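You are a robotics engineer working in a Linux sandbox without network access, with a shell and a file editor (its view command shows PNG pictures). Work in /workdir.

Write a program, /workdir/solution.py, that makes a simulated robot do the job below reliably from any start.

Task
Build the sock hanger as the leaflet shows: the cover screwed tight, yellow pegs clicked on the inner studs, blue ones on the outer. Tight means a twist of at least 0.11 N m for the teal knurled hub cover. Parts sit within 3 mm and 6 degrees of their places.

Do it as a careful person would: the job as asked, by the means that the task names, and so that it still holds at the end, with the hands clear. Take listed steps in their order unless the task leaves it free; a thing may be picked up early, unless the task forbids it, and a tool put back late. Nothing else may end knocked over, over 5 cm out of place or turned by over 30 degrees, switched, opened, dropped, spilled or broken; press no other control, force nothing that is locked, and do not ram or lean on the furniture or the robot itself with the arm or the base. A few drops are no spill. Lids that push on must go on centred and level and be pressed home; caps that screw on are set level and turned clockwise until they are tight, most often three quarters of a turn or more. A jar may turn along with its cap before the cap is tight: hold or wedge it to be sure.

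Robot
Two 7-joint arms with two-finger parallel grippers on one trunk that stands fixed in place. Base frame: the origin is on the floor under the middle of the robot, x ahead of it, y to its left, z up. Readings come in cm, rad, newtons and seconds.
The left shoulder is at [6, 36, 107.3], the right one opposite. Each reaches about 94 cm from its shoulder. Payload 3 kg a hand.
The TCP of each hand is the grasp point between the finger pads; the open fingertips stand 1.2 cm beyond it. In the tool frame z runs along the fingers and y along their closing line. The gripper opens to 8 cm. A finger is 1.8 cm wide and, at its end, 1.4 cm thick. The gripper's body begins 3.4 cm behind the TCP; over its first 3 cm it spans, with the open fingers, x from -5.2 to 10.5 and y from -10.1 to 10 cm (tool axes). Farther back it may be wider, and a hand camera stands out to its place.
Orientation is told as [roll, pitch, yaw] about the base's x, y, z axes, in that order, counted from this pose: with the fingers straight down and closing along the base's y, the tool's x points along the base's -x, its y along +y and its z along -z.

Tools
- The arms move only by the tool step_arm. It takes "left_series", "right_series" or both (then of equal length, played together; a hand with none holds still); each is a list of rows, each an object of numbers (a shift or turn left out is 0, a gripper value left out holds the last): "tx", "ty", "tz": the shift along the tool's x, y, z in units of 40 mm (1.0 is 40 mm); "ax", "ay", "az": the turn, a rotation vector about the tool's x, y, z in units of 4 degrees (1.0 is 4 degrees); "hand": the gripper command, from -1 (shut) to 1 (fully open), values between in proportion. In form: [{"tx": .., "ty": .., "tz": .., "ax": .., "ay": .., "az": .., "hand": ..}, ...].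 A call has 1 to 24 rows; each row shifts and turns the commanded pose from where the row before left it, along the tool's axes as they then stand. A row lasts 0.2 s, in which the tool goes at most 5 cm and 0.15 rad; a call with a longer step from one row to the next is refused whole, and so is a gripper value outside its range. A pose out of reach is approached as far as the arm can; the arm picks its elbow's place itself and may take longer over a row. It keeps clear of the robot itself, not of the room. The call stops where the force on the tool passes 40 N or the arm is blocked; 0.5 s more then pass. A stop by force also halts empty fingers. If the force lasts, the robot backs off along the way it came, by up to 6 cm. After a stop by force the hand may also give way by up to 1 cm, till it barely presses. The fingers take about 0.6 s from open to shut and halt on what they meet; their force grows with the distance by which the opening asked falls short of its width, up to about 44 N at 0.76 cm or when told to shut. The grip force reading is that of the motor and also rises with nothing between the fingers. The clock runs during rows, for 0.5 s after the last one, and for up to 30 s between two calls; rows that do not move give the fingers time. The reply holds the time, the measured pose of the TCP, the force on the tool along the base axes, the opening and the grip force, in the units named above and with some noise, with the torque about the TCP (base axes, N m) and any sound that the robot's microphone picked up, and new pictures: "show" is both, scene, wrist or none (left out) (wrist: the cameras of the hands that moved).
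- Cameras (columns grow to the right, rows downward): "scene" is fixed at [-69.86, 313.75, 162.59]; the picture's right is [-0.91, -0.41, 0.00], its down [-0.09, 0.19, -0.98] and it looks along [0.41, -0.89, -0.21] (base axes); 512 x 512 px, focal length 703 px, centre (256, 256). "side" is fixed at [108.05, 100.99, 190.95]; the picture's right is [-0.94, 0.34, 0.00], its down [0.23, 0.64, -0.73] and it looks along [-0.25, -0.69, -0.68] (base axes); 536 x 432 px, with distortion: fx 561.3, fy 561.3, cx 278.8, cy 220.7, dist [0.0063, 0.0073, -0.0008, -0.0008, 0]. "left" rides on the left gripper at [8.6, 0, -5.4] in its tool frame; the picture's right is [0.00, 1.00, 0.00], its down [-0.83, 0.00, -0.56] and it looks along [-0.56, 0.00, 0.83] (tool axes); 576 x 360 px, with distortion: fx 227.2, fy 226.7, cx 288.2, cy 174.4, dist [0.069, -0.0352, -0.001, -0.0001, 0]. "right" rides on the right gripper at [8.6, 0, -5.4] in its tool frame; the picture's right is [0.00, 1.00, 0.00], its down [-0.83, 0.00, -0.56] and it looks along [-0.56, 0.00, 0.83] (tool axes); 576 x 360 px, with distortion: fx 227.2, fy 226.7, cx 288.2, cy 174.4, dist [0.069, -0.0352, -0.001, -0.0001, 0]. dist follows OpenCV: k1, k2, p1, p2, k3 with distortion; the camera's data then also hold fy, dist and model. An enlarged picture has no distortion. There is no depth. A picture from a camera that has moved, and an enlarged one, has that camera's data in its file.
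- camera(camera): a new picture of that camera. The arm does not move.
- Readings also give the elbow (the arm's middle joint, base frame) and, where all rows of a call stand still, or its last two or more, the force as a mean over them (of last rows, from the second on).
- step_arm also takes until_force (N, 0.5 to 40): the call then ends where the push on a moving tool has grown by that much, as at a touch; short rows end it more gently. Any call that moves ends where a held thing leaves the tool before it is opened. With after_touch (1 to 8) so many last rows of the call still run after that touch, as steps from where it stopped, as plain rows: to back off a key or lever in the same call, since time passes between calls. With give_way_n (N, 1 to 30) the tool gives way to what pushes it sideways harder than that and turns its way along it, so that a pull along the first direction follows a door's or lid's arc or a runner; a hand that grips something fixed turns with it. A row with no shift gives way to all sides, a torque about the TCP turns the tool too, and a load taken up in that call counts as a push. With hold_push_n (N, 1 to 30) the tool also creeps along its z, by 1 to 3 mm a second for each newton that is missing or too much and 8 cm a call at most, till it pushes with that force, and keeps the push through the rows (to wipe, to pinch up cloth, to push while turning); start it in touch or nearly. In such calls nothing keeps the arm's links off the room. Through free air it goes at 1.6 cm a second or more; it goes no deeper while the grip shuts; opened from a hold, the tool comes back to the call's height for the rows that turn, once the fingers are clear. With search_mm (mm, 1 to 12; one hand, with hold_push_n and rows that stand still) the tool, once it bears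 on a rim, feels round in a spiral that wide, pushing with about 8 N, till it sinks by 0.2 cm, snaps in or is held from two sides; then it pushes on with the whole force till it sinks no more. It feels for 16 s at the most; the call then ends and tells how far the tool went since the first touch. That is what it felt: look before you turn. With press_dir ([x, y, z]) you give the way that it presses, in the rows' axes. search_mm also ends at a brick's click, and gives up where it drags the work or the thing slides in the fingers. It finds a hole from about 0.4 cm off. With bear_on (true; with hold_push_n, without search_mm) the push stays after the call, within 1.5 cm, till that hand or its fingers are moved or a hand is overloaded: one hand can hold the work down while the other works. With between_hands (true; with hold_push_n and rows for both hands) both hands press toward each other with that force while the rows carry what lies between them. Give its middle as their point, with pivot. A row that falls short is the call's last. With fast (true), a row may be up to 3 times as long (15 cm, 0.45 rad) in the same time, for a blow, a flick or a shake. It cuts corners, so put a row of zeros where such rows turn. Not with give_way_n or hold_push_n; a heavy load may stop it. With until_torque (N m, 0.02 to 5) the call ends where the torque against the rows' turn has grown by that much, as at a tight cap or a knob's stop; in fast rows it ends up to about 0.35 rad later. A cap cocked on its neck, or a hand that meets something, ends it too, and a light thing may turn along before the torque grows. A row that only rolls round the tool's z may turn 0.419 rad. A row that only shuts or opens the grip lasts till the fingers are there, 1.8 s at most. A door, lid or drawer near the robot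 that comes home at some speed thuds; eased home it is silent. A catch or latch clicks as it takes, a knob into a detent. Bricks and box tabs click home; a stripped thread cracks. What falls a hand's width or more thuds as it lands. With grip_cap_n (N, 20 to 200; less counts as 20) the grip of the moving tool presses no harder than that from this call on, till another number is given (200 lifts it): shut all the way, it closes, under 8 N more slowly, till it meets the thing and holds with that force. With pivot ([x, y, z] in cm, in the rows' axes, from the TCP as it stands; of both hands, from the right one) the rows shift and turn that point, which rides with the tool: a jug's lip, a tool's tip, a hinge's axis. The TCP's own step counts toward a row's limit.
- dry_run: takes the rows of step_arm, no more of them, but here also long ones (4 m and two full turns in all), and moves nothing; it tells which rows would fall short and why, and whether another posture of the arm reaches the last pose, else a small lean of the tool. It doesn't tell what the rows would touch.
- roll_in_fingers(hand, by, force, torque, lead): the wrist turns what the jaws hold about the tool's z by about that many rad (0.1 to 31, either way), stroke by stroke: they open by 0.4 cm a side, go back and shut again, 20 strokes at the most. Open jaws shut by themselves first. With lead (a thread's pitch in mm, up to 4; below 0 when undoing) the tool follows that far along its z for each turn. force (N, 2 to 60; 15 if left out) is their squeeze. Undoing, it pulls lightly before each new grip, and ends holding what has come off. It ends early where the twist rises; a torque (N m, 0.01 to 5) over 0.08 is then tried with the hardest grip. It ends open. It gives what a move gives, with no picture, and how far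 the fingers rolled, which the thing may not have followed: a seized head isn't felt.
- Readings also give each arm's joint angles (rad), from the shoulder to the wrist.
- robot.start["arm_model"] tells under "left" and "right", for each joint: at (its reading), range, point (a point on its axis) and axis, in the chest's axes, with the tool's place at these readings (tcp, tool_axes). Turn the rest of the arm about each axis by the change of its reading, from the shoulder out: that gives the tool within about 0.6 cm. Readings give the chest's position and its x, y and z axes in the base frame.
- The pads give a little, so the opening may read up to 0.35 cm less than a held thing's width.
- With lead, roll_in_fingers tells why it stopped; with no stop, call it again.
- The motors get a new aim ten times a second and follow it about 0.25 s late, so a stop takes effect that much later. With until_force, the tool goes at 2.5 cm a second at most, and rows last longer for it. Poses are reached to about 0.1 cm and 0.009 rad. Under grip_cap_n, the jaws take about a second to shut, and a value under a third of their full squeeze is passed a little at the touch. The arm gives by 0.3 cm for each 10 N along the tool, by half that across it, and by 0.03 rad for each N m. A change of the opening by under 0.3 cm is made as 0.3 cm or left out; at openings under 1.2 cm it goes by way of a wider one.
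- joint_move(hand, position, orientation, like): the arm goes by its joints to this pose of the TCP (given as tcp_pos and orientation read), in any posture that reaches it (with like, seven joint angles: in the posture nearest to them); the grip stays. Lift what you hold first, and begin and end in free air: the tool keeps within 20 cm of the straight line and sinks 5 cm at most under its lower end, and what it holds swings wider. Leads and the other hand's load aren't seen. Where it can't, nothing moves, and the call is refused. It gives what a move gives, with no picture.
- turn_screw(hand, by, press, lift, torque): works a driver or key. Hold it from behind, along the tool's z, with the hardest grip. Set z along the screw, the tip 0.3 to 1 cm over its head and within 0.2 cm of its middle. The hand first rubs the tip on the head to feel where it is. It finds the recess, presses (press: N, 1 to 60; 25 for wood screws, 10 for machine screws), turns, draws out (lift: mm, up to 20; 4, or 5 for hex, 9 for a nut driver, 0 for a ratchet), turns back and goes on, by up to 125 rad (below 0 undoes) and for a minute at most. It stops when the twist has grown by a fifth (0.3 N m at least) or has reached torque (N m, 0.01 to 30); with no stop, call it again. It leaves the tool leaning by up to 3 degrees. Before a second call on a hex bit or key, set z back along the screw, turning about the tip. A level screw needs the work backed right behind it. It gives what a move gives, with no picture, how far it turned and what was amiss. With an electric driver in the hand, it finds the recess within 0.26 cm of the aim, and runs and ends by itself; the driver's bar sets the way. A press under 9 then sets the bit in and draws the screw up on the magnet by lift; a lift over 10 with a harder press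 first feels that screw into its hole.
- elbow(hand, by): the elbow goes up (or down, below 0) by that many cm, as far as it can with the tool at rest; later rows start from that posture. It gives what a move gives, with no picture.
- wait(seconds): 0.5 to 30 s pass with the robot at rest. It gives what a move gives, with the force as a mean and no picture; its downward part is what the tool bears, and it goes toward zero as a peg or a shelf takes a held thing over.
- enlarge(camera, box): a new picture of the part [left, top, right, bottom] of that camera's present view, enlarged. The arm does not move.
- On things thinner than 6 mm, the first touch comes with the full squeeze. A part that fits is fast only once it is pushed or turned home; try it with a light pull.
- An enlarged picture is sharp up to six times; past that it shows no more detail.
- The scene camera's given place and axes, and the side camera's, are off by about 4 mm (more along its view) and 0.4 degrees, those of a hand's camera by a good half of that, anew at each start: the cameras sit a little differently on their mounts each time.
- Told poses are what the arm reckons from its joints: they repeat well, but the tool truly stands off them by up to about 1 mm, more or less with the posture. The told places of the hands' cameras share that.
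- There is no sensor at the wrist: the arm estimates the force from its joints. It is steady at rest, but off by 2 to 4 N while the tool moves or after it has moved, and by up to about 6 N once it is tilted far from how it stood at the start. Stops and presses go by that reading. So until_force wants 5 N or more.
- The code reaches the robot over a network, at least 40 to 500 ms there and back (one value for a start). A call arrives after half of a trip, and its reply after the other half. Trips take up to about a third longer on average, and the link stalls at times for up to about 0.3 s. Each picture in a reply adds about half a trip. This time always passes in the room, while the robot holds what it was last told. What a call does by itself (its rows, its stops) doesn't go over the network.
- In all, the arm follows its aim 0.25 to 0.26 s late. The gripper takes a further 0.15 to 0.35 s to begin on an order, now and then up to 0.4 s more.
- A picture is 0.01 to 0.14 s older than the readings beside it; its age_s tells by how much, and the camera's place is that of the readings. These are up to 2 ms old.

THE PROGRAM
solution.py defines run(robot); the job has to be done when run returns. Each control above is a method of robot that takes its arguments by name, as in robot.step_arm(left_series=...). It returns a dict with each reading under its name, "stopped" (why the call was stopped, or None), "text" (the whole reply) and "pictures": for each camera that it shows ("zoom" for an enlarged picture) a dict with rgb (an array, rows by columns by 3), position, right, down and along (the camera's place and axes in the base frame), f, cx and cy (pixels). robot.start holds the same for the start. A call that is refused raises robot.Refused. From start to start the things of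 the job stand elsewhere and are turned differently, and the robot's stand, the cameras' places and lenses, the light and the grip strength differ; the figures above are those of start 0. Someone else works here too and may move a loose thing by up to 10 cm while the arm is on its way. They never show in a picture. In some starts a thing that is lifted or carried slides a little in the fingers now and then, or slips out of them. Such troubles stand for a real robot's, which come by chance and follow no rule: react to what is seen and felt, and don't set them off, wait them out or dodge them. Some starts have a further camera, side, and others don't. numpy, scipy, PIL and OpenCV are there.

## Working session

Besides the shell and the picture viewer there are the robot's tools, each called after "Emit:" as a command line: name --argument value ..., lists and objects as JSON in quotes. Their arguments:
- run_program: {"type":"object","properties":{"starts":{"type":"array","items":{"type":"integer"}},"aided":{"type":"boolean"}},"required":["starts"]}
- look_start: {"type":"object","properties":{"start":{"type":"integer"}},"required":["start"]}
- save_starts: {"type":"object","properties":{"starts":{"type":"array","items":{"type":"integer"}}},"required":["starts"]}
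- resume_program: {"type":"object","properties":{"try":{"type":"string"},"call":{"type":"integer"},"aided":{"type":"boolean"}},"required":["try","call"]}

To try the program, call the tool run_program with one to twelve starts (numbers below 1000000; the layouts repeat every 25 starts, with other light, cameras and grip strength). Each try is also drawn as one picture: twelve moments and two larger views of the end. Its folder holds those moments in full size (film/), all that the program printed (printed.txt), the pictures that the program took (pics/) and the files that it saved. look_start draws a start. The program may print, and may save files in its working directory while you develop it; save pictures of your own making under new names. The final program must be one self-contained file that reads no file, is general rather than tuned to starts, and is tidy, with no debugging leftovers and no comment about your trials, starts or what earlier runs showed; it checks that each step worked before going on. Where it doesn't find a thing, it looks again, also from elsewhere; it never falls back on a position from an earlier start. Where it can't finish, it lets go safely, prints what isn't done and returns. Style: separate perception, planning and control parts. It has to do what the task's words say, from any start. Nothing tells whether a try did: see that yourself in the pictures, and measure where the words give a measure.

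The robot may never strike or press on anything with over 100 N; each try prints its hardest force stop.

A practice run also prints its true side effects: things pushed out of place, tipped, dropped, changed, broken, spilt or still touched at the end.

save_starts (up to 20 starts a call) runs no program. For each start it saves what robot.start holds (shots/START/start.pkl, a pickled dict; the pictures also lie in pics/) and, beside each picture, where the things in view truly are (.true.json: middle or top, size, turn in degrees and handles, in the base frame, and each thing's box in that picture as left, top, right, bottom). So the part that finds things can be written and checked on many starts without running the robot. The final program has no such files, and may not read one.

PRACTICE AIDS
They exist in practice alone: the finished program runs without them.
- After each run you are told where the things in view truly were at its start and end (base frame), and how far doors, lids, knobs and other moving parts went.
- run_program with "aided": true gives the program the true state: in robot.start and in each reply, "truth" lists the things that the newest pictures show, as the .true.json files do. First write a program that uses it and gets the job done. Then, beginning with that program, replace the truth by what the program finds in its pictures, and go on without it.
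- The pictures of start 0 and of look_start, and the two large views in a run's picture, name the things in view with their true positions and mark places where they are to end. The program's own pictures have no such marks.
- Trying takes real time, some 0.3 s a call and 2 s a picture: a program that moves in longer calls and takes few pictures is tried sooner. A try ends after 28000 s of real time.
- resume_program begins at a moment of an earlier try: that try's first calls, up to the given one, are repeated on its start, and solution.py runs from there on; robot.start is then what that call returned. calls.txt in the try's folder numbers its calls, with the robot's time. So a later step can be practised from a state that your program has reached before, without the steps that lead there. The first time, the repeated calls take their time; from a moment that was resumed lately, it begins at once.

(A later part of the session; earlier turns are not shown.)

```bash
cd /workdir; cat src/45_plan.py
```

```text
# ============================================================================
# Planning
# ============================================================================

FINGERS_DOWN = np.diag([-1.0, 1.0, -1.0])
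CAMERA_IN_TOOL = frame((8.6, 0, -5.4), np.array([[0, 1, 0], [-0.8267, 0, -0.5626], [-0.5626, 0, 0.8267]]).T)
ALL_ROUND = np.radians(np.arange(0, 360, 15))
ARM_HOLD, KNOB_HOLD, PEG_HOLD = 3.3, 2.0, 4.7
SLANT_LIMIT = math.radians(38)
# Pushes for a part that cannot be gripped, the best first: how far, and the fingertips' height over its middle.
SHOVES = ((3.5, -0.15), (2.0, -0.15), (2.0, 0.3), (1.0, -0.15), (1.0, 0.3))


def tool_pose(position, yaw, lean=0.0):
    """Fingers down, the camera on the side opposite to `yaw`; a lean lifts the camera's side."""
    return frame(position, rotation((0, 0, yaw)) @ rotation((0, lean, 0)) @ FINGERS_DOWN)


def tool_angles(pose):
    """The yaw and the lean of a tool pose."""
    yaw = math.atan2(-pose[0, 1], pose[1, 1])
    return yaw, math.atan2(-heading(yaw) @ pose[:2, 2], -pose[2, 2])


def vantage(point, yaw, lean, distance):
    """The tool pose from which the camera looks straight at a point."""
    camera = tool_pose((0, 0, 0), yaw, lean) @ CAMERA_IN_TOOL
    return tool_pose(point - apply(camera, (0, 0, distance)), yaw, lean)


class Reach:
    """Where one arm can put its tool."""

    def __init__(self, shoulder):
        self.shoulder = shoulder
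        self.sign = math.copysign(1.0, shoulder[1])

    def bearing(self, position):
        return math.atan2(position[1] - self.shoulder[1], position[0] - self.shoulder[0])

    def middle_yaw(self, position):
        """The tool's yaw at which the last joint stands in the middle of its range."""
        return self.bearing(position) - 0.785 * self.sign

    def wrist_turn(self, pose):
        return wrap(tool_angles(pose)[0] - self.middle_yaw(pose[:3, 3]))

    def slack(self, pose):
        """How many cm are left before the arm is stretched."""
        flange = pose[:3, 3] - 20.7 * pose[:3, 2] - self.shoulder
        along = flange @ pose[:3, 2]
        return 71.9 - math.hypot(math.sqrt(max(flange @ flange - along ** 2, 0.0)) - 8.8, along)

    def strain(self, pose):
        """A cost that grows toward the arm's limits and is infinite beyond them."""
        slack, turn, (yaw, lean) = self.slack(pose), abs(self.wrist_turn(pose)), tool_angles(pose)
        steepest = 1.4 if abs(wrap(yaw - self.bearing(pose[:3, 3]))) < 1.9 else 0.75
        if slack < 0.9 or turn > 2.72 or not -0.6 < lean < steepest or abs(pose[2, 1]) > 0.4:
            return math.inf
        return 0.4 * max(3.5 - slack, 0) + 6 * max(turn - 2.4, 0) ** 2

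    def drawn_in(self, pose, slack=1.5):
        """The pose, moved toward the shoulder as far as it takes to reach it."""
        toward = self.shoulder[:2] - pose[:2, 3]
        for _ in range(200):
            if self.slack(pose) >= slack:
                break
            pose = shifted(pose, *(0.2 * toward / np.linalg.norm(toward)))
        return pose

    def path(self, start, goal, step):
        """Poses from start to goal, turning the wrist the way that its range allows."""
        (yaw0, lean0), (yaw1, lean1) = tool_angles(start), tool_angles(goal)
        turn = self.wrist_turn(goal) - self.wrist_turn(start) + self.middle_yaw(goal[:3, 3]) - self.middle_yaw(start[:3, 3])
        rolls = [rotvec(tool_pose(p[:3, 3], *tool_angles(p))[:3, :3].T @ p[:3, :3]) for p in (start, goal)]
        shift = goal[:3, 3] - start[:3, 3]
        angle = math.hypot(turn, lean1 - lean0) + np.linalg.norm(rolls[1] - rolls[0])
        count = max(1, math.ceil(np.linalg.norm(shift) / step), math.ceil(angle / min(0.14, 0.06 * step)))
        slack = min(self.slack(start), self.slack(goal), 1.8) - 0.3
        while True:
            poses = [self.drawn_in(tool_pose(start[:3, 3] + t * shift, yaw0 + t * turn, lean0 + t * (lean1 - lean0))
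                                   @ frame(axes=rotation(rolls[0] + t * (rolls[1] - rolls[0]))), slack)
                     for t in np.arange(1, count + 1) / count]
            if all(gap(a, b)[0] < 4.9 for a, b in zip([start] + poses, poses)):
                return poses
            count += 2


class Terrain:
    """The heights of the table and of some things on it, each widened by a margin."""

    def __init__(self, bench, things, margin):
        pieces = []
        for thing in things:
            if thing.upright:
                pieces += [(points[:, 2].max(), points) for points in (apply(thing.pose, p) for p in thing.shape.pieces)]
                continue
            for points in (apply(thing.pose, skin) for skin in thing.shape.skins):
                levels = np.linspace(points[:, 2].min(), points[:, 2].max(), 6)
                pieces += [(high, points[points[:, 2] >= low]) for low, high in zip(levels, levels[1:])]
        heights = np.zeros(MAP_SIZE, np.float32)
        for top, points in sorted(pieces, key=lambda piece: piece[0]):
            map_paint(heights, hull_of(points), float(top - bench.table))
        self.table = bench.table
        self.heights = cv2.dilate(np.maximum(heights, bench.backdrop), map_disc(2 * margin + 0.1))

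    def clearance(self, points):
        return float((points[:, 2] - self.table - map_value(self.heights, points)).min())

    def admits(self, tool, opening):
        """Whether the gripper has room at this pose."""
        return self.clearance(apply(tool, gripper_cloud(opening))) > 0.1

    def bare(self, points):
        return not map_value(self.heights, points).any()

    def elbow_room(self):
        """A map of the distance to the nearest thing."""
        return MAP_CELL * cv2.distanceTransform((self.heights == 0).astype(np.uint8), cv2.DIST_L2, 5)


class Grip:
    """A way to hold a part: the tool's pose in the part's frame, the jaws' opening before and their width on it.

    `release` is the pose in which the part is let go, seen from the one in which it comes to rest.
    """

    def __init__(self, pose, opening, width, cost=0.0, release=np.eye(4)):
        self.pose, self.opening, self.width, self.cost, self.release = pose, opening, width, cost, release

    def at_start(self, thing):
        return thing.squared @ self.pose

    def at_goal(self, goal):
        return goal @ self.release @ self.pose


def tip_height(lean):
    """How far the TCP stands above the lowest corner of the fingertips."""
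    return FINGERTIP * math.cos(lean) + FINGER_HALF * abs(math.sin(lean))


def by_corner(point, yaw, lean, side):
    """The tool's pose that puts a corner of the fingertips at a point: the camera's side (1) or the other (-1)."""
    return tool_pose(point - apply(tool_pose((0, 0, 0), yaw, lean), (side * FINGER_HALF, 0, FINGERTIP)), yaw, lean)


def side_grip(along=ARM_HOLD, yaw=0.0, lean=0.0, cost=0.0):
    return Grip(tool_pose((along, 0, 0.55 + tip_height(lean)), yaw, lean), 2.4, 1.33, cost)


def stud_grip(yaw, lean):
    corner = np.append(0.45 * heading(yaw) + (STUDS["yellow"], 0), ARM_SIDE + 0.12)
    return Grip(by_corner(corner, yaw, lean, -1), 2.2, 0.5, 3 + 6 * lean)


def righting_grip(side):
    """The inner stud of an arm that lies on its side; let go nearly upright, the arm tips onto its foot."""
    corner, edge = np.array([STUDS["yellow"], -0.15 * side, ARM_SIDE + 0.12]), frame((0, -0.68 * side, 0))
    return Grip(by_corner(corner, side * math.pi / 2, 1.42, -1), 2.2, 0.5, 2, edge @ roll_frame(0.45 * side) @ inverse(edge))


def raising_grip(yaw, lean):
    """The head of a lying peg, taken so that the tool stays over the table when the peg is stood up."""
    corner = np.append(-0.37 * heading(yaw), 5.05)
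    return Grip(by_corner(corner, yaw, lean, 1), *((2.8, 1.6) if abs(math.sin(yaw)) > 0.5 else (2.5, 1.2)), 2 * lean)


def lying_grip(spine, quarter, place, yaw, lean, opening, width, cost):
    """A grip from above on a long part that is rolled by so many quarter turns; `place` is seen from its middle."""
    tool = tool_pose((*place, tip_height(lean) - 0.35), yaw, lean)
    return Grip(spine @ roll_frame(quarter * math.pi / 2) @ tool, opening, width, cost + 5 * lean)


def knob_grip(yaw, lean=0.0):
    return Grip(tool_pose((0, 0, KNOB_HOLD + 0.5 * abs(lean)), yaw, lean), 4.6, 3.08, 8 * abs(lean))


LEANS, BOTH_WAYS, CROSSWISE = (0.0, 0.2, 0.4, 0.55, 0.7), (0.0, math.pi), (math.pi / 2, -math.pi / 2)
PEG_GRIPS = [Grip(tool_pose((0, 0, PEG_HOLD), yaw, lean), 2.7, 1.65, 8 * abs(lean))
             for yaw in CROSSWISE for lean in np.arange(-0.3, 0.51, 0.05)]
PEG_GRIPS += [Grip(tool_pose((0, 0, PEG_HOLD), yaw), 2.3, 1.14, 2.0) for yaw in BOTH_WAYS]
FIT_GRIPS = {"arm": [side_grip()], "cover": [knob_grip(yaw) for yaw in ALL_ROUND], "yellow": PEG_GRIPS, "blue": PEG_GRIPS}
UPENDING_GRIPS = dict.fromkeys(STUDS, [raising_grip(yaw, lean) for yaw in BOTH_WAYS + CROSSWISE for lean in (1.2, 1.3)])
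UPENDING_GRIPS["arm"] = [righting_grip(side) for side in (1, -1)]
CARRY_GRIPS = {
    "hub": [Grip(tool_pose((0, 0, 1.75 + tip_height(lean)), yaw, lean), 2.6, 0.72, 8 * lean)
            for yaw in ALL_ROUND for lean in (0.0, 0.1, 0.2, 0.3, 0.4)],
    "cover": [knob_grip(yaw, lean) for yaw in ALL_ROUND for lean in (0.0, 0.15, 0.3, 0.45)],
    "arm": UPENDING_GRIPS["arm"]
    + [side_grip(along, yaw, lean, abs(along - ARM_MIDDLE) / 4 + 5 * lean)
       for along in (ARM_MIDDLE, 3.3, 8.6, 1.0, 11.0) for yaw in BOTH_WAYS for lean in LEANS]
    + [stud_grip(yaw, lean) for yaw in ALL_ROUND for lean in np.arange(0.1, 0.75, 0.07)]
    + [lying_grip(ARM_SPINE, quarter, (along, 0), yaw, lean, 2.4, 1.25, abs(along) / 4)
       for quarter in (1, 3) for along in (-2.3, 1.6, 3.6, -4.8) for yaw in BOTH_WAYS for lean in LEANS],
}
CARRY_GRIPS.update(dict.fromkeys(STUDS, (
    PEG_GRIPS + UPENDING_GRIPS["blue"]
    + [Grip(tool_pose((0, 0, PEG_HOLD + 0.3), yaw, lean), 2.3, 1.14, 2 + 8 * lean) for yaw in BOTH_WAYS for lean in (0.2, 0.4)]
    + [lying_grip(PEG_SPINE, quarter, (along, 0), yaw, lean, width + 1.2, width, cost)
       for quarter, head in enumerate((1.6, 1.2) * 2)
       for along, width, cost in ((1.2, head, 0), (2.3, head, 1), (-2.9, 1.25, 1)) for yaw in BOTH_WAYS for lean in LEANS]
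    + [lying_grip(PEG_SPINE, quarter, (0, across), yaw, lean, 7.8, PEG_TOP - 0.05, 2 + abs(across))
       for quarter in range(4) for across in (0, 0.45, -0.45) for yaw in CROSSWISE for lean in LEANS])))
# The knob of the screwed-on cover, held so that the gripper's body lies between two spokes and
# the camera rides above the pegs.
HANGER_GRIPS = [Grip(tool_pose((0, 0, ARM_SIDE + 2.2), k * math.pi / 3, 0.13), 4.6, 3.08) for k in range(SPOKES)]
# The flat faces of an arm's outer peg; the gripper leans away from the hub.
STRAIGHTENING_GRIP = Grip(tool_pose((0, 0, 3.7), math.pi, -0.3), 4.2, 1.14)


class Transfer:
    """A plan: this hand takes that thing by this grip and brings it to the goal."""

    def __init__(self, cost, hand, thing, grip, goal, spoke):
        self.cost, self.hand, self.thing, self.grip, self.goal, self.spoke = cost, hand, thing, grip, goal, spoke


def approaches(hands, thing, grips, terrain):
    """The hands and grips that can take a thing from above, each with the tool's pose."""
    for hand, grip in itertools.product(hands, grips):
        tool = grip.at_start(thing)
        if tool[2, 2] < -0.7 and hand.reach.strain(tool) < math.inf and terrain.admits(tool, grip.opening):
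            yield hand, grip, tool


def plan_transfer(hands, thing, grips, goals, at_start, at_goal):
    """The cheapest way to bring a thing to one of the goals, given as (pose, cost, spoke); None if there is none."""
    options = []
    for hand, grip, start in approaches(hands, thing, grips, at_start):
        turn = hand.reach.wrist_turn(start)
        cost = grip.cost + hand.misgivings[grip] + hand.reach.strain(start) + 0.1 * abs(turn - hand.reach.wrist_turn(hand.pose))
        for goal, extra, spoke in goals:
            end = grip.at_goal(goal)
            total = cost + extra + hand.reach.strain(end)
            if total < math.inf:
                options.append(Transfer(total + 0.15 * abs(hand.reach.wrist_turn(end) - turn), hand, thing, grip, goal, spoke))
    options.sort(key=lambda option: option.cost)
    return next((option for option in options if at_goal.admits(option.grip.at_goal(option.goal), option.grip.opening)), None)


def cheapest(plans):
    return min(filter(None, plans), key=lambda plan: plan.cost, default=None)


def plan_fitting(bench, hand, thing):
    """How to bring a loose part to a vacant place of the hanger, or None."""
    if bench.astray(thing):
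        return None
    goals = []
    around = Terrain(bench, bench.others(thing), 0.6)
    for spoke in bench.vacant(thing.kind):
        seat = bench.seat(thing.kind, spoke)
        if thing.kind == "cover":
            goals += [(seat @ flat_frame(0, 0, 0, yaw), 0.0, spoke) for yaw in ALL_ROUND[::3]]
        elif thing.kind == "arm" and around.bare(apply(seat, ARM.cloud)):
            goals.append((seat, 0.05 * thing.distance_to(bench.hub.middle), spoke))
        elif thing.kind in STUDS and depth_in(bench.top, seat[:2, 3]) > 1.0 and around.bare(apply(seat, ring(0.8, 0))):
            goals += [(seat @ flat_frame(0, 0, 0, yaw), 0.0, spoke) for yaw in BOTH_WAYS]
    at_start = Terrain(bench, bench.things(thing), 0.2)
    at_goal = at_start if thing.kind in STUDS else around
    return plan_transfer([hand], thing, FIT_GRIPS[thing.kind], goals, at_start, at_goal)


def lies(thing):
    """The ways to put a thing down, each with the grips that are to take it next: upright, or else as it lies."""
    yield frame(-apply(inverse(thing.pose), thing.middle) * (1, 1, 0)), FIT_GRIPS[thing.kind]
    if thing.kind in SPINES and thing.squared[2, 2] < 0.5:
        own = SPINES[thing.kind][0]
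        spine = thing.squared @ own
        pose = roll_frame(math.atan2(spine[2, 1], spine[2, 2])) @ inverse(own)
        yield shifted(pose, z=-apply(pose, thing.shape.corners)[:, 2].min()), UPENDING_GRIPS[thing.kind]


def free_spots(bench, thing, lie, hand, grips):
    """Places, as goals, where a thing is out of the way and the hand can take it again by one of these grips."""
    around = Terrain(bench, bench.things(thing), 1.0)
    shunned = [(pose[:3, 3], STAR_RADIUS + 2.5) for pose in (bench.site, bench.hub.pose)]
    shunned += [(other.middle, 12.0) for other in bench.strays() + bench.hunches if other is not thing]
    centres, radii = np.array([centre[:2] for centre, _ in shunned]), np.array([radius for _, radius in shunned])
    places = [(0.1 * math.dist(place, thing.middle[:2]) + 0.5 * max(10 - depth_in(bench.top, place), 0), place)
              for place in grid(np.arange(56.0, 84.0, 3.0), np.arange(-54.0, 55.0, 3.0))]
    for cost, place in sorted(places, key=lambda item: item[0]):
        for yaw in ALL_ROUND[::24 if thing.kind == "cover" else 3]:
            there = Thing(thing.kind, flat_frame(*place, bench.table, yaw) @ lie)
            points = footprint([there])
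            if ((np.linalg.norm(points[:, None, :2] - centres, axis=2) > radii).all() and around.bare(points)
                    and min(depth_in(bench.top, point) for point in hull_of(points)) > 2.5
                    and any(hand.reach.strain(tool) < 0.3 for _, _, tool in approaches([hand], there, grips, around))):
                yield there.pose, cost, None


def plan_aside(bench, hands, fitter, thing, grips):
    """How to lay a loose thing where it is out of the way and the fitting hand can take it; None if there is no way."""
    terrain = Terrain(bench, bench.things(thing), 0.2)
    if any(approaches(hands, thing, grips, terrain)):
        for lie, next_grips in lies(thing):
            spots = list(itertools.islice(free_spots(bench, thing, lie, fitter, next_grips), 200 if bench.astray(thing) else 60))
            plan = plan_transfer(hands, thing, grips, spots, terrain, terrain)
            if plan:
                return plan
    return None


def hindrances(bench, hands, thing):
    """The fewest things that have to give way before a part can be taken; the hub stands for the whole hanger."""
    movable = {other: Terrain(bench, [other], 0.2) for other in bench.loose
               if other is not thing and math.dist(other.middle, thing.middle) < 22}
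    movable[bench.hub] = Terrain(bench, bench.hanger(), 0.2)
    fixed = Terrain(bench, filter(None, [bench.board]), 0.2)
    options = [[other for other, terrain in movable.items() if not terrain.admits(tool, grip.opening)]
               for _, grip, tool in approaches(hands, thing, CARRY_GRIPS[thing.kind], fixed)]
    return min(options, key=lambda option: len(option) + 1.5 * (bench.hub in option), default=[])


def plan_shove(bench, hands, thing):
    """How to push an arm or a peg toward free room, but not out of reach: (hand, start, end), or None."""
    full, rest = Terrain(bench, bench.things(), 0.2), Terrain(bench, bench.things(thing), 0.2)
    room, (own, half) = rest.elbow_room(), SPINES[thing.kind]
    points = apply(thing.pose @ own, grid((0, -0.85 * half, 0.85 * half), [0], [0]))
    for (stroke, height), angle in itertools.product(SHOVES, sorted(ALL_ROUND, key=lambda angle: 0.5 * math.cos(angle) - min(
            map_value(room, thing.middle[:2] + 4 * heading(angle)), 5))):
        way = np.append(heading(angle), 0)
        before, after = (max(hand.reach.slack(tool_pose(place, 0)) for hand in hands)
                         for place in (thing.middle, thing.middle + stroke * way))
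        if (after < min(before, 2) or depth_in(bench.top, thing.middle + stroke * way) < 3
                or rest.clearance(footprint([thing]) + stroke * way) < -0.9):
            continue
        for point, lean, yaw, hand in itertools.product(points, LEANS, ALL_ROUND, hands):
            tools = [tool_pose(point + (tip_height(lean) + height) * UP + along * way, yaw, lean)
                     for along in np.linspace(-2.8, stroke - 1.6, 4)]
            if (all(hand.reach.strain(tool) < math.inf and rest.admits(tool, 0.0) for tool in tools)
                    and full.admits(tools[0], 0.0)):
                return hand, tools[0], tools[-1]
    return None


def site_cost(bench, left, right, pose, room):
    """How ill a pose of the hub suits the work that is left; `room` maps the distance to what must stay."""
    centre = pose[:3, 3]
    spare, inside = map_value(room, centre) - STAR_RADIUS, depth_in(bench.top, centre)
    if spare < 0.7 or inside < 9:
        return math.inf
    knob = tool_pose(centre + (ARM_SIDE + KNOB_HOLD) * UP, right.middle_yaw(centre))
    cost = 2 * max(2.5 - spare, 0) + 0.5 * max(STAR_RADIUS - 1 - inside, 0) + 3 * right.strain(knob)
    cost += sum(left.strain(pose @ spoke_frame(k) @ FIT_GRIPS["arm"][0].pose) for k in bench.vacant("arm"))
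    return cost


def standing_room(bench):
    """The distance to the things that are not to be moved out of the way."""
    return Terrain(bench, filter(None, [bench.board]), 0).elbow_room()


def hanger_points(bench, pose):
    """Points all over the hanger if its hub were at this pose."""
    return apply(pose @ inverse(bench.hub.pose), footprint(bench.hanger()))


def plan_site(bench, left, right):
    """The pose of the hub at which both hands can work on the hanger and it has room to turn, or None."""
    room = standing_room(bench)
    around = Terrain(bench, bench.others(), 1.0)
    now = bench.hub.pose
    sites = []
    for x, y in itertools.product(np.arange(60.0, 73.0), np.arange(-8.0, 20.0)):
        crowd = sum(np.clip(STAR_RADIUS + 1 - thing.distance_to((x, y)), 0, 12) * (0.04 if thing.kind == "arm" else 0.2)
                    for thing in bench.loose)
        poses = [flat_frame(x, y, now[2, 3], yaw) for yaw in np.radians(np.arange(0, 60, 3))]
        costs = [site_cost(bench, left, right, pose, room) for pose in poses]
        if min(costs) < math.inf:
            sites.append((min(costs) + crowd + 0.02 * math.dist((x, y), now[:2, 3]), poses[int(np.argmin(costs))]))
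    options = []
    for cost, site in sorted(sites, key=lambda site: site[0])[:30]:
        for k in range(SPOKES):
            pose = site @ flat_frame(0, 0, 0, k * math.pi / 3)
            points = hanger_points(bench, pose)
            overhang = max(-min(depth_in(bench.top, p) for p in hull_of(points)), 0)
            turn = abs(wrap(yaw_of(pose) - yaw_of(now)))
            options.append((cost + site_cost(bench, left, right, pose, room) + 0.3 * turn + 0.2 * overhang
                            + 3 * (not around.bare(points)), pose))
    cost, pose = min(options, key=lambda option: option[0], default=(math.inf, None))
    return pose if cost < math.inf else None


def obstacles(bench, goal):
    """The loose things that lie where the hanger is to go, or on its way if it has loose arms and must stay low."""
    now = bench.hub.pose
    turn, shift = wrap(yaw_of(goal) - yaw_of(now)), goal[:3, 3] - now[:3, 3]
    shares = np.linspace(0, 1, 25) if bench.filled and bench.vacant("cover") else [1.0]
    points = np.vstack([hanger_points(bench, shifted(now @ flat_frame(0, 0, 0, t * turn), *(t * shift))) for t in shares])
    return [thing for thing in bench.loose if not Terrain(bench, [thing], 0.8).bare(points)]


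def plan_carrying(bench, hands, goals):
    """How to bring the hub, with all that is on it, to one of the goals; None if there is no way."""
    terrain = Terrain(bench, bench.others(), 0.4)
    grips = CARRY_GRIPS["hub"] if bench.vacant("cover") else HANGER_GRIPS
    return plan_transfer(hands, bench.hub, grips, goals, terrain, terrain)


def plan_shelters(bench, thing):
    """Poses of the hub, as goals, at which the hanger leaves room to take a part."""
    room, now = Terrain(bench, bench.others(), 0).elbow_room(), bench.hub.pose
    return [(flat_frame(*place, now[2, 3], yaw_of(now)), 0.1 * math.dist(place, now[:2, 3]), None)
            for place in grid(np.arange(60.0, 77.0, 2.0), np.arange(-10.0, 42.0, 2.0))
            if map_value(room, place) > STAR_RADIUS + 1.3 and depth_in(bench.top, place) > 13
            and thing.distance_to(place) > STAR_RADIUS + 8]


def turned_poses(bench):
    """Other poses of the hub on its site at which the hanger lies clear of everything else."""
    around, yaw = Terrain(bench, bench.others(), 0.6), yaw_of(bench.hub.pose)
    poses = [flat_frame(*bench.site[:2, 3], bench.table, yaw + angle) for angle in np.radians(np.arange(15, 350, 10))]
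    return [pose for pose in poses if around.bare(hanger_points(bench, pose))]


def plan_turn(bench, hand, kind):
    """The pose to which to turn the hanger so that many vacant studs of a kind come within reach, or None."""
    def easy(seat):
        tools = [seat @ tool_pose((0, 0, PEG_HOLD), yaw) for yaw in CROSSWISE]
        return depth_in(bench.top, seat[:2, 3]) > 2 and min(map(hand.reach.strain, tools)) < 0.3

    def merit(pose):
        counts = {colour: sum(easy(pose @ seat_frame(colour, k)) for k in bench.vacant(colour)) for colour in STUDS}
        return 10 * counts[kind] + sum(counts.values()) - 0.2 * gap(bench.hub.pose, pose)[1]

    for pose in sorted(turned_poses(bench), key=merit, reverse=True):
        turned = copy.copy(bench)
        turned.hub = Thing("hub", pose)
        plan = cheapest(plan_fitting(turned, hand, thing) for thing in bench.supply(kind))
        if plan and hand.reach.strain(plan.grip.at_goal(plan.goal)) < 0.6 and depth_in(bench.top, plan.goal[:2, 3]) > 2:
            return pose
    return None


def slant(hub, spoke):
    """By what angle a spoke points ahead or back; two hands have room beside each other only where this is small."""
    return abs(wrap(yaw_of(hub @ spoke_frame(spoke)) + math.pi / 2, math.pi))


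def plan_sideways(bench, spokes):
    """Poses of the hub, as goals, at which as many of these spokes as possible point to the sides."""
    slants = [(pose, [slant(pose, spoke) for spoke in spokes]) for pose in turned_poses(bench)]
    return [(pose, 3 * np.minimum(angles, SLANT_LIMIT).sum(), None) for pose, angles in slants if min(angles) < SLANT_LIMIT - 0.1]


def plan_straightening(bench, hands, spoke):
    """How the hand on an arm's side gets its jaws round the outer peg, or None."""
    peg, terrain = Thing("blue", bench.seat("blue", spoke)), Terrain(bench, bench.others(), 0.2)
    hand = max(hands, key=lambda hand: hand.reach.sign * peg.pose[1, 0])
    if slant(bench.hub.pose, spoke) > SLANT_LIMIT:
        return None
    return plan_transfer([hand], peg, [STRAIGHTENING_GRIP], [(peg.pose, 0.0, spoke)], terrain, terrain)


def plan_view(bench, reach, pose, opening):
    """A pose for a picture, drawn in and raised as far as it has to be."""
    terrain = Terrain(bench, bench.things(), 1.2)
    pose = reach.drawn_in(pose)
    return reach.drawn_in(shifted(pose, z=max(0.5 - terrain.clearance(apply(pose, gripper_cloud(opening))), 0)))


def plan_route(reach, start, goal, points, terrain):
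    """Waypoints up, across and down that keep the tool's points above the terrain."""
    level = max(pose[2, 3] + 0.9 - terrain.clearance(apply(pose, points)) for pose in [start] + reach.path(start, goal, 1.2))
    route = [shifted(pose, z=level - pose[2, 3]) for pose in (start, goal) if level > pose[2, 3] + 0.05]
    return route + [goal]
```

```bash
cd /workdir; cat src/55_handling.py
```

```text
class Sighting:
    """How a kind of part is looked for close up: how far off it may be, and what counts as seen."""

    def __init__(self, spans, sigma, least):
        self.spans, self.sigma, self.least = spans, sigma, least

    def fit(self, shape, pose, view, basis, blockers=()):
        start = search_pose(shape, pose, [view], self.spans, 0.11, blockers, basis)
        fits = [fit_pose(shape, start, [view], self.sigma, blockers=blockers, basis=basis)]
        if fits[0].support < 0.8:
            fits.append(fit_pose(shape, pose, [view], self.sigma, blockers=blockers, basis=basis))
        return max(fits, key=lambda fit: fit.support)


# A resting part may be off along the table; a held one slides between the pads and tips about their line;
# a fitted peg may lean on its stud.
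RESTING = {
    "hub": Sighting((0.9, 0.9, 0, 0, 0, 0.1), (1, 1, 0.25, 0, 0, 0.2), 0.55),
    "arm": Sighting((0.7, 0.7, 0, 0, 0, 0.08), (2, 2, 0.05, 0, 0, 0.3), 0.62),
    "cover": Sighting((0.9, 0.9, 0, 0, 0, 0), ROUND, 0.55),
    **dict.fromkeys(STUDS, Sighting((0.7, 0.7, 0, 0, 0, 0.1), (1, 1, 0.05, 0.01, 0.01, 0.2), 0.5)),
}
HELD = Sighting((0.55, 0, 0.33, 0, 0.2, 0), (0.3, 0.1, 0.12, 0.01, 0.08, 0.015), 0.45)
SEATED = {
    "arm": Sighting((0, 0, 0, 0, 0, 0), (0.3, 0.3, 0.3, 0.02, 0.05, 0.05), 0.45),
    **dict.fromkeys(STUDS, Sighting((0.3, 0.3, 0, 0.16, 0, 0), (0.3, 0.3, 0.2, 0.08, 0.05, 0.1), 0.45)),
}


class Handler:
    """Looking at things, taking them and putting them down."""

    # Camera places over the table as (x, y to the hand's own side); the later rounds look from elsewhere.
    SURVEY_ROUNDS = (((82, 21), (65, 21)), ((80, 42), (70, 42), (70, 4)), ((80, 10), (74, 30), (62, 8)))
    SURVEY_HEIGHT, HOVER, HOLD_DOWN = 108.0, 5.5, 24.0

    def __init__(self, robot):
        self.rig, self.bench = Rig(robot), Bench()
        self.setbacks = 0

    def fitter(self, kind):
        return self.rig.left if kind == "arm" else self.rig.right

    # Getting about

    def travel(self, hand, goal, opening=None):
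        """Goes to a pose over whatever stands in the way, by way of the parking place if the posture needs it."""
        bench, carried = self.bench, hand.load and hand.load.thing
        points = gripper_cloud(round(max(hand.width, opening or 0) + 0.1, 1))
        if carried:
            own = hanger_points(bench, np.eye(4)) if carried is bench.hub else carried.shape.cloud
            points = np.vstack([points, apply(hand.load.held, own)])
        terrain = Terrain(bench, bench.things(carried), 1.2)
        self.make_way(hand)
        if hand.twisted and not carried:
            self.park(hand)
        for _ in range(2):
            route = plan_route(hand.reach, hand.pose, goal, points, terrain)
            arrived = hand.move(*route, step=3.5 if carried else 4.5, opening=opening)
            if carried:
                self.check_grip(hand)
            if arrived:
                return
            if self.rig.reading["stopped"] or carried is bench.hub:
                break
            self.park(hand)
        raise Mishap(f"the {hand.side} hand did not get to where it was sent")

    def rise(self, hand, level):
        if hand.position[2] < level:
            hand.move(shifted(hand.pose, z=level - hand.position[2]), step=3)

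    def park(self, hand):
        place = np.array([58.0, 64.0 * hand.reach.sign, self.SURVEY_HEIGHT - 6])
        pose = tool_pose(place, hand.reach.middle_yaw(place) - 0.6 * hand.reach.sign)
        if np.linalg.norm(hand.position - place) > 3:
            self.rise(hand, place[2] - 8)
            hand.move(pose)
        if abs(hand.read("joint angles")[2]) > 0.5 or np.linalg.norm(hand.position - place) > 3:
            hand.untwist(pose)

    def make_way(self, hand):
        for other in self.rig.hands:
            if other is not hand and not other.pressing:
                self.park(other)

    def face(self, hand, point, turn, lean, distance, opening):
        """Points the camera at a point, the wrist turned so far from its middle, and a little otherwise after a setback."""
        yaw = hand.reach.middle_yaw(point) + turn * hand.reach.sign + (0.0, 0.15, -0.3, 0.3, -0.15)[self.setbacks % 5]
        pose = shifted(vantage(point, yaw, lean, distance), *heading(yaw))
        self.travel(hand, plan_view(self.bench, hand.reach, pose, opening), opening)

    # Looking

    def survey_views(self, places):
        views = []
        for hand in sorted(self.rig.hands, key=lambda hand: abs(hand.position[1])):
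            self.make_way(hand)
            self.rise(hand, self.SURVEY_HEIGHT - 14)
            for x, y in places:
                hand.move(vantage(np.array([x, y * hand.reach.sign, self.SURVEY_HEIGHT]), math.pi, 0.6, 0), opening=FULL_OPENING)
                views.append(hand.picture())
        return views

    def take_stock(self):
        """Finds the hub and all parts that are still to be fitted; from more places while some are missing or mishaps recur."""
        bench, views, untouched = self.bench, [], not any(hand.last_grip for hand in self.rig.hands)
        for count, places in enumerate(self.SURVEY_ROUNDS, 1):
            views += self.survey_views(places)
            if count >= min(self.setbacks, len(self.SURVEY_ROUNDS)) and bench.read(Survey(views, bench.table), untouched):
                return
        if bench.hub is None:
            raise Mishap("the hub is not to be seen")

    def examine(self, hunch):
        """Looks at a glimpsed part from three sides to find out how it lies."""
        bench, spot = self.bench, np.append(hunch.middle[:2], self.bench.table)
        if bench.missing(hunch.kind):
            hand = min(self.rig.hands, key=lambda hand: math.dist(hand.reach.shoulder, spot) - 6 * (hand is self.fitter(hunch.kind)))
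            half, views = 8 if hunch.kind == "arm" else 6, []
            for turn in (1.9, 0.0, -1.9):
                self.face(hand, spot + UP, turn, 0.15, 22, FULL_OPENING)
                views.append(hand.close_up(spot + box(-half, half, -half, half, 1, 1), 0))
            known = [thing for thing in bench.things() if thing not in bench.hunches]
            fit = Scan(views, hunch, known, bench.table).fit()
            if fit.support > 0.55 and fit.count > 150:
                bench.admit(Thing(hunch.kind, fit.pose))
        bench.hunches.remove(hunch)

    def overview(self):
        """Finds how the covered hanger is turned and how its arms lie."""
        bench, hand = self.bench, self.rig.right
        self.travel(hand, hand.reach.drawn_in(vantage(bench.hub.pose[:3, 3], math.pi, 0.6, 27)), FULL_OPENING)
        view = hand.close_up(apply(bench.hub.pose, ring(STAR_RADIUS, 1)), 0.5)
        self.locate_cover(view)
        if not bench.read_hanger(view):
            raise Mishap("the hanger does not look as it should")

    def locate(self, thing, view, blockers=()):
        """Corrects the pose of a resting thing from a close picture."""
        if thing is self.bench.hub and not self.bench.vacant("cover"):
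            self.locate_cover(view)
            return
        sighting, basis = RESTING[thing.kind], inverse(thing.pose) @ frame(thing.middle)
        fit = sighting.fit(thing.shape, thing.pose, view, basis, self.bench.blockers(thing) + list(blockers))
        if fit.support < sighting.least:
            self.bench.forget(thing)
            self.bench.doubts.append(thing.middle)
            raise Mishap(f"the {thing.kind} part is not where it was")
        thing.pose = fit.pose

    def locate_cover(self, view):
        cover = self.bench.read_cover(view)
        if cover is None:
            self.bench.filled.discard(("cover", 0))
            raise Mishap("the cover is not where it was")
        return cover

    def locate_load(self, hand):
        """Corrects the pose of the load in the jaws; returns it as something that hides what lies behind."""
        load = hand.load
        points = apply(load.held, load.thing.shape.corners)
        view = hand.close_up(apply(hand.pose, points[points[:, 0] > -4]), 0.7)
        fit = HELD.fit(load.thing.shape, view.tool @ load.held, view, inverse(load.held))
        if fit.support < HELD.least:
            raise Mishap(f"the {load.thing.kind} part has shifted in the jaws")
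        load.held = inverse(view.tool) @ fit.pose
        return [(load.thing.shape, fit.pose)]

    def calibrate(self, hand):
        """Finds how the camera sits on its mount, from pictures of the hub from four sides."""
        hub = self.bench.hub
        views, poses = [], []
        for turn, lean in ((1.9, 0.0), (0.5, -0.25), (-0.9, 0.0), (-2.1, 0.45)):
            self.face(hand, hub.pose[:3, 3] + UP, turn, lean, 16, 5.0)
            views.append(hand.close_up(hub.corners, 0.9))
            self.locate(hub, views[-1])
            poses.append(hub.pose)
        mount, hub.pose = fit_mount(HUB, poses, views, hand.mount)
        if rate_pose(HUB, hub.pose, views, self.bench.blockers(hub)).support < 0.65:
            raise Mishap("the pictures of the hub do not agree")
        if any(other.calibrated for other in self.rig.hands):
            hand.bias = hand.bias + (0, 0, self.bench.table - hub.pose[2, 3])
            hub.pose = shifted(hub.pose, z=self.bench.table - hub.pose[2, 3])
        self.bench.table, hand.mount, hand.calibrated = hub.pose[2, 3], mount, True

    # Taking and putting down

    def check_grip(self, hand):
        if not hand.holding:
            raise Mishap(f"the {hand.load.thing.kind} part is not in the jaws")

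    def approach(self, plan):
        """Goes over the thing and looks at it close up; tells whether the plan still holds."""
        hand, thing, grip = plan.hand, plan.thing, plan.grip
        hand.last_grip, before = grip, thing.pose
        self.travel(hand, shifted(grip.at_start(thing), z=self.HOVER), grip.opening)
        self.locate(thing, hand.close_up(thing.corners, 0.9))
        distance, angle = gap(before, thing.pose)
        return distance < 0.9 and angle < 0.12 and hand.reach.slack(grip.at_start(thing)) > 0.4

    def take(self, planner):
        """Grips a thing as planned, planning anew if it lies otherwise than thought; returns the plan, if there is one."""
        for plan in itertools.islice(iter(planner, None), 4):
            if self.approach(plan):
                self.close_on(plan.hand, plan.thing, plan.grip)
                return plan
        return None

    def close_on(self, hand, thing, grip):
        target = grip.at_start(thing)
        self.bench.forget(thing)
        if not hand.move(shifted(target, z=2.5), target, step=1.5, until_force=11):
            raise Mishap(f"the fingers met something over the {thing.kind} part")
        error = target[:3, 3] - hand.position
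        if np.linalg.norm(error) > 0.16:
            hand.nudge(*(0.8 * error))
        hand.open(0)
        hand.load = Load(thing, inverse(hand.pose) @ thing.squared, grip)
        self.check_grip(hand)

    def let_go(self, hand, lift=3.5):
        opening = min(max(hand.load.grip.opening, hand.width + 1.0), FULL_OPENING)
        hand.load = None
        hand.open(opening)
        hand.move(shifted(hand.pose, z=lift), step=2)

    def put_down(self, hand, goal):
        """Puts the load down at a pose and looks whether it has stayed there."""
        thing, tool = hand.load.thing, hand.tool_for(goal @ hand.load.grip.release)
        self.travel(hand, shifted(tool, z=0.8))
        hand.lower(shifted(tool, z=-0.03))
        thing.pose = goal
        if thing is not self.bench.hub:
            self.bench.loose.append(thing)
        self.let_go(hand, self.HOVER)
        self.locate(thing, hand.close_up(thing.corners, 0.9))

    def set_down(self, hand):
        """Lowers whatever is in the jaws till it bears on something, and lets go."""
        if hand.width > 0.2:
            hand.lower(shifted(hand.pose, z=min(self.bench.table + 1.5 - hand.position[2], 0)))
        self.let_go(hand)

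    def unload(self, hand):
        """Lays a loose part in a sound grip aside; anything else is let go where it is."""
        thing, grip = hand.load.thing, hand.load.grip
        try:
            if hand.holding and thing is not self.bench.hub and self.bench.missing(thing.kind):
                hand.move(shifted(hand.pose, z=4), step=2)
                thing.pose = hand.pose @ inverse(grip.pose)
                plan = plan_aside(self.bench, [hand], self.fitter(thing.kind), thing, [grip])
                if plan:
                    self.put_down(hand, plan.goal)
        finally:
            if hand.load:
                self.set_down(hand)

    def transfer(self, planner):
        """Takes a thing and puts it down as planned; tells whether there was a way."""
        plan = self.take(planner)
        if plan:
            self.put_down(plan.hand, plan.goal)
        return plan is not None

    def set_aside(self, thing):
        """Lays a loose thing where it is out of the way and within easy reach; tells whether there was a way."""
        return self.transfer(lambda: plan_aside(self.bench, self.rig.hands, self.fitter(thing.kind), thing, CARRY_GRIPS[thing.kind]))

    def carry_hanger(self, goals):
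        """Brings the hanger to one of the goals; tells whether there was a way. What leant on it has to be examined anew."""
        bench = self.bench
        leaning = [thing for thing in bench.crowd() if bench.astray(thing)]
        if not self.transfer(lambda: plan_carrying(bench, self.rig.hands, goals)):
            return False
        for thing in leaning:
            bench.doubt(thing)
        return True

    def shove(self, thing):
        """Pushes a stray arm or peg a little way with the shut fingers; tells whether there was a way."""
        plan = self.bench.astray(thing) and plan_shove(self.bench, self.rig.hands, thing)
        if not plan:
            return False
        hand, start, end = plan
        self.travel(hand, shifted(start, z=self.HOVER), 0.0)
        self.locate(thing, hand.close_up(thing.corners, 0.9))
        hand.move(start, end, step=0.8, until_force=8)
        hand.move(shifted(hand.pose, z=self.HOVER), step=2)
        thing.pose = shifted(thing.pose, *(end - start)[:3, 3] / 2)
        self.bench.doubt(thing)
        return True

    @contextlib.contextmanager
    def hub_held(self, hand, yaw):
        """Keeps the hanger still, the shut fingers pressing on the cover's knob."""
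        self.travel(hand, tool_pose(self.bench.hub.pose[:3, 3] + 6.5 * UP, yaw), knob_grip(yaw).opening)
        cover = self.locate_cover(hand.close_up(self.bench.hub.corners, 0.5))
        hand.open(0)
        hand.lower(tool_pose(cover.pose[:3, 3] + (COVER_TOP + FINGERTIP) * UP, yaw))
        give, hand.pressing = hand.press(self.HOLD_DOWN, bear_on=True), True
        try:
            yield
        finally:
            hand.pressing = False
            hand.ease_off(give)
            hand.move(shifted(hand.pose, z=4), step=1)
```

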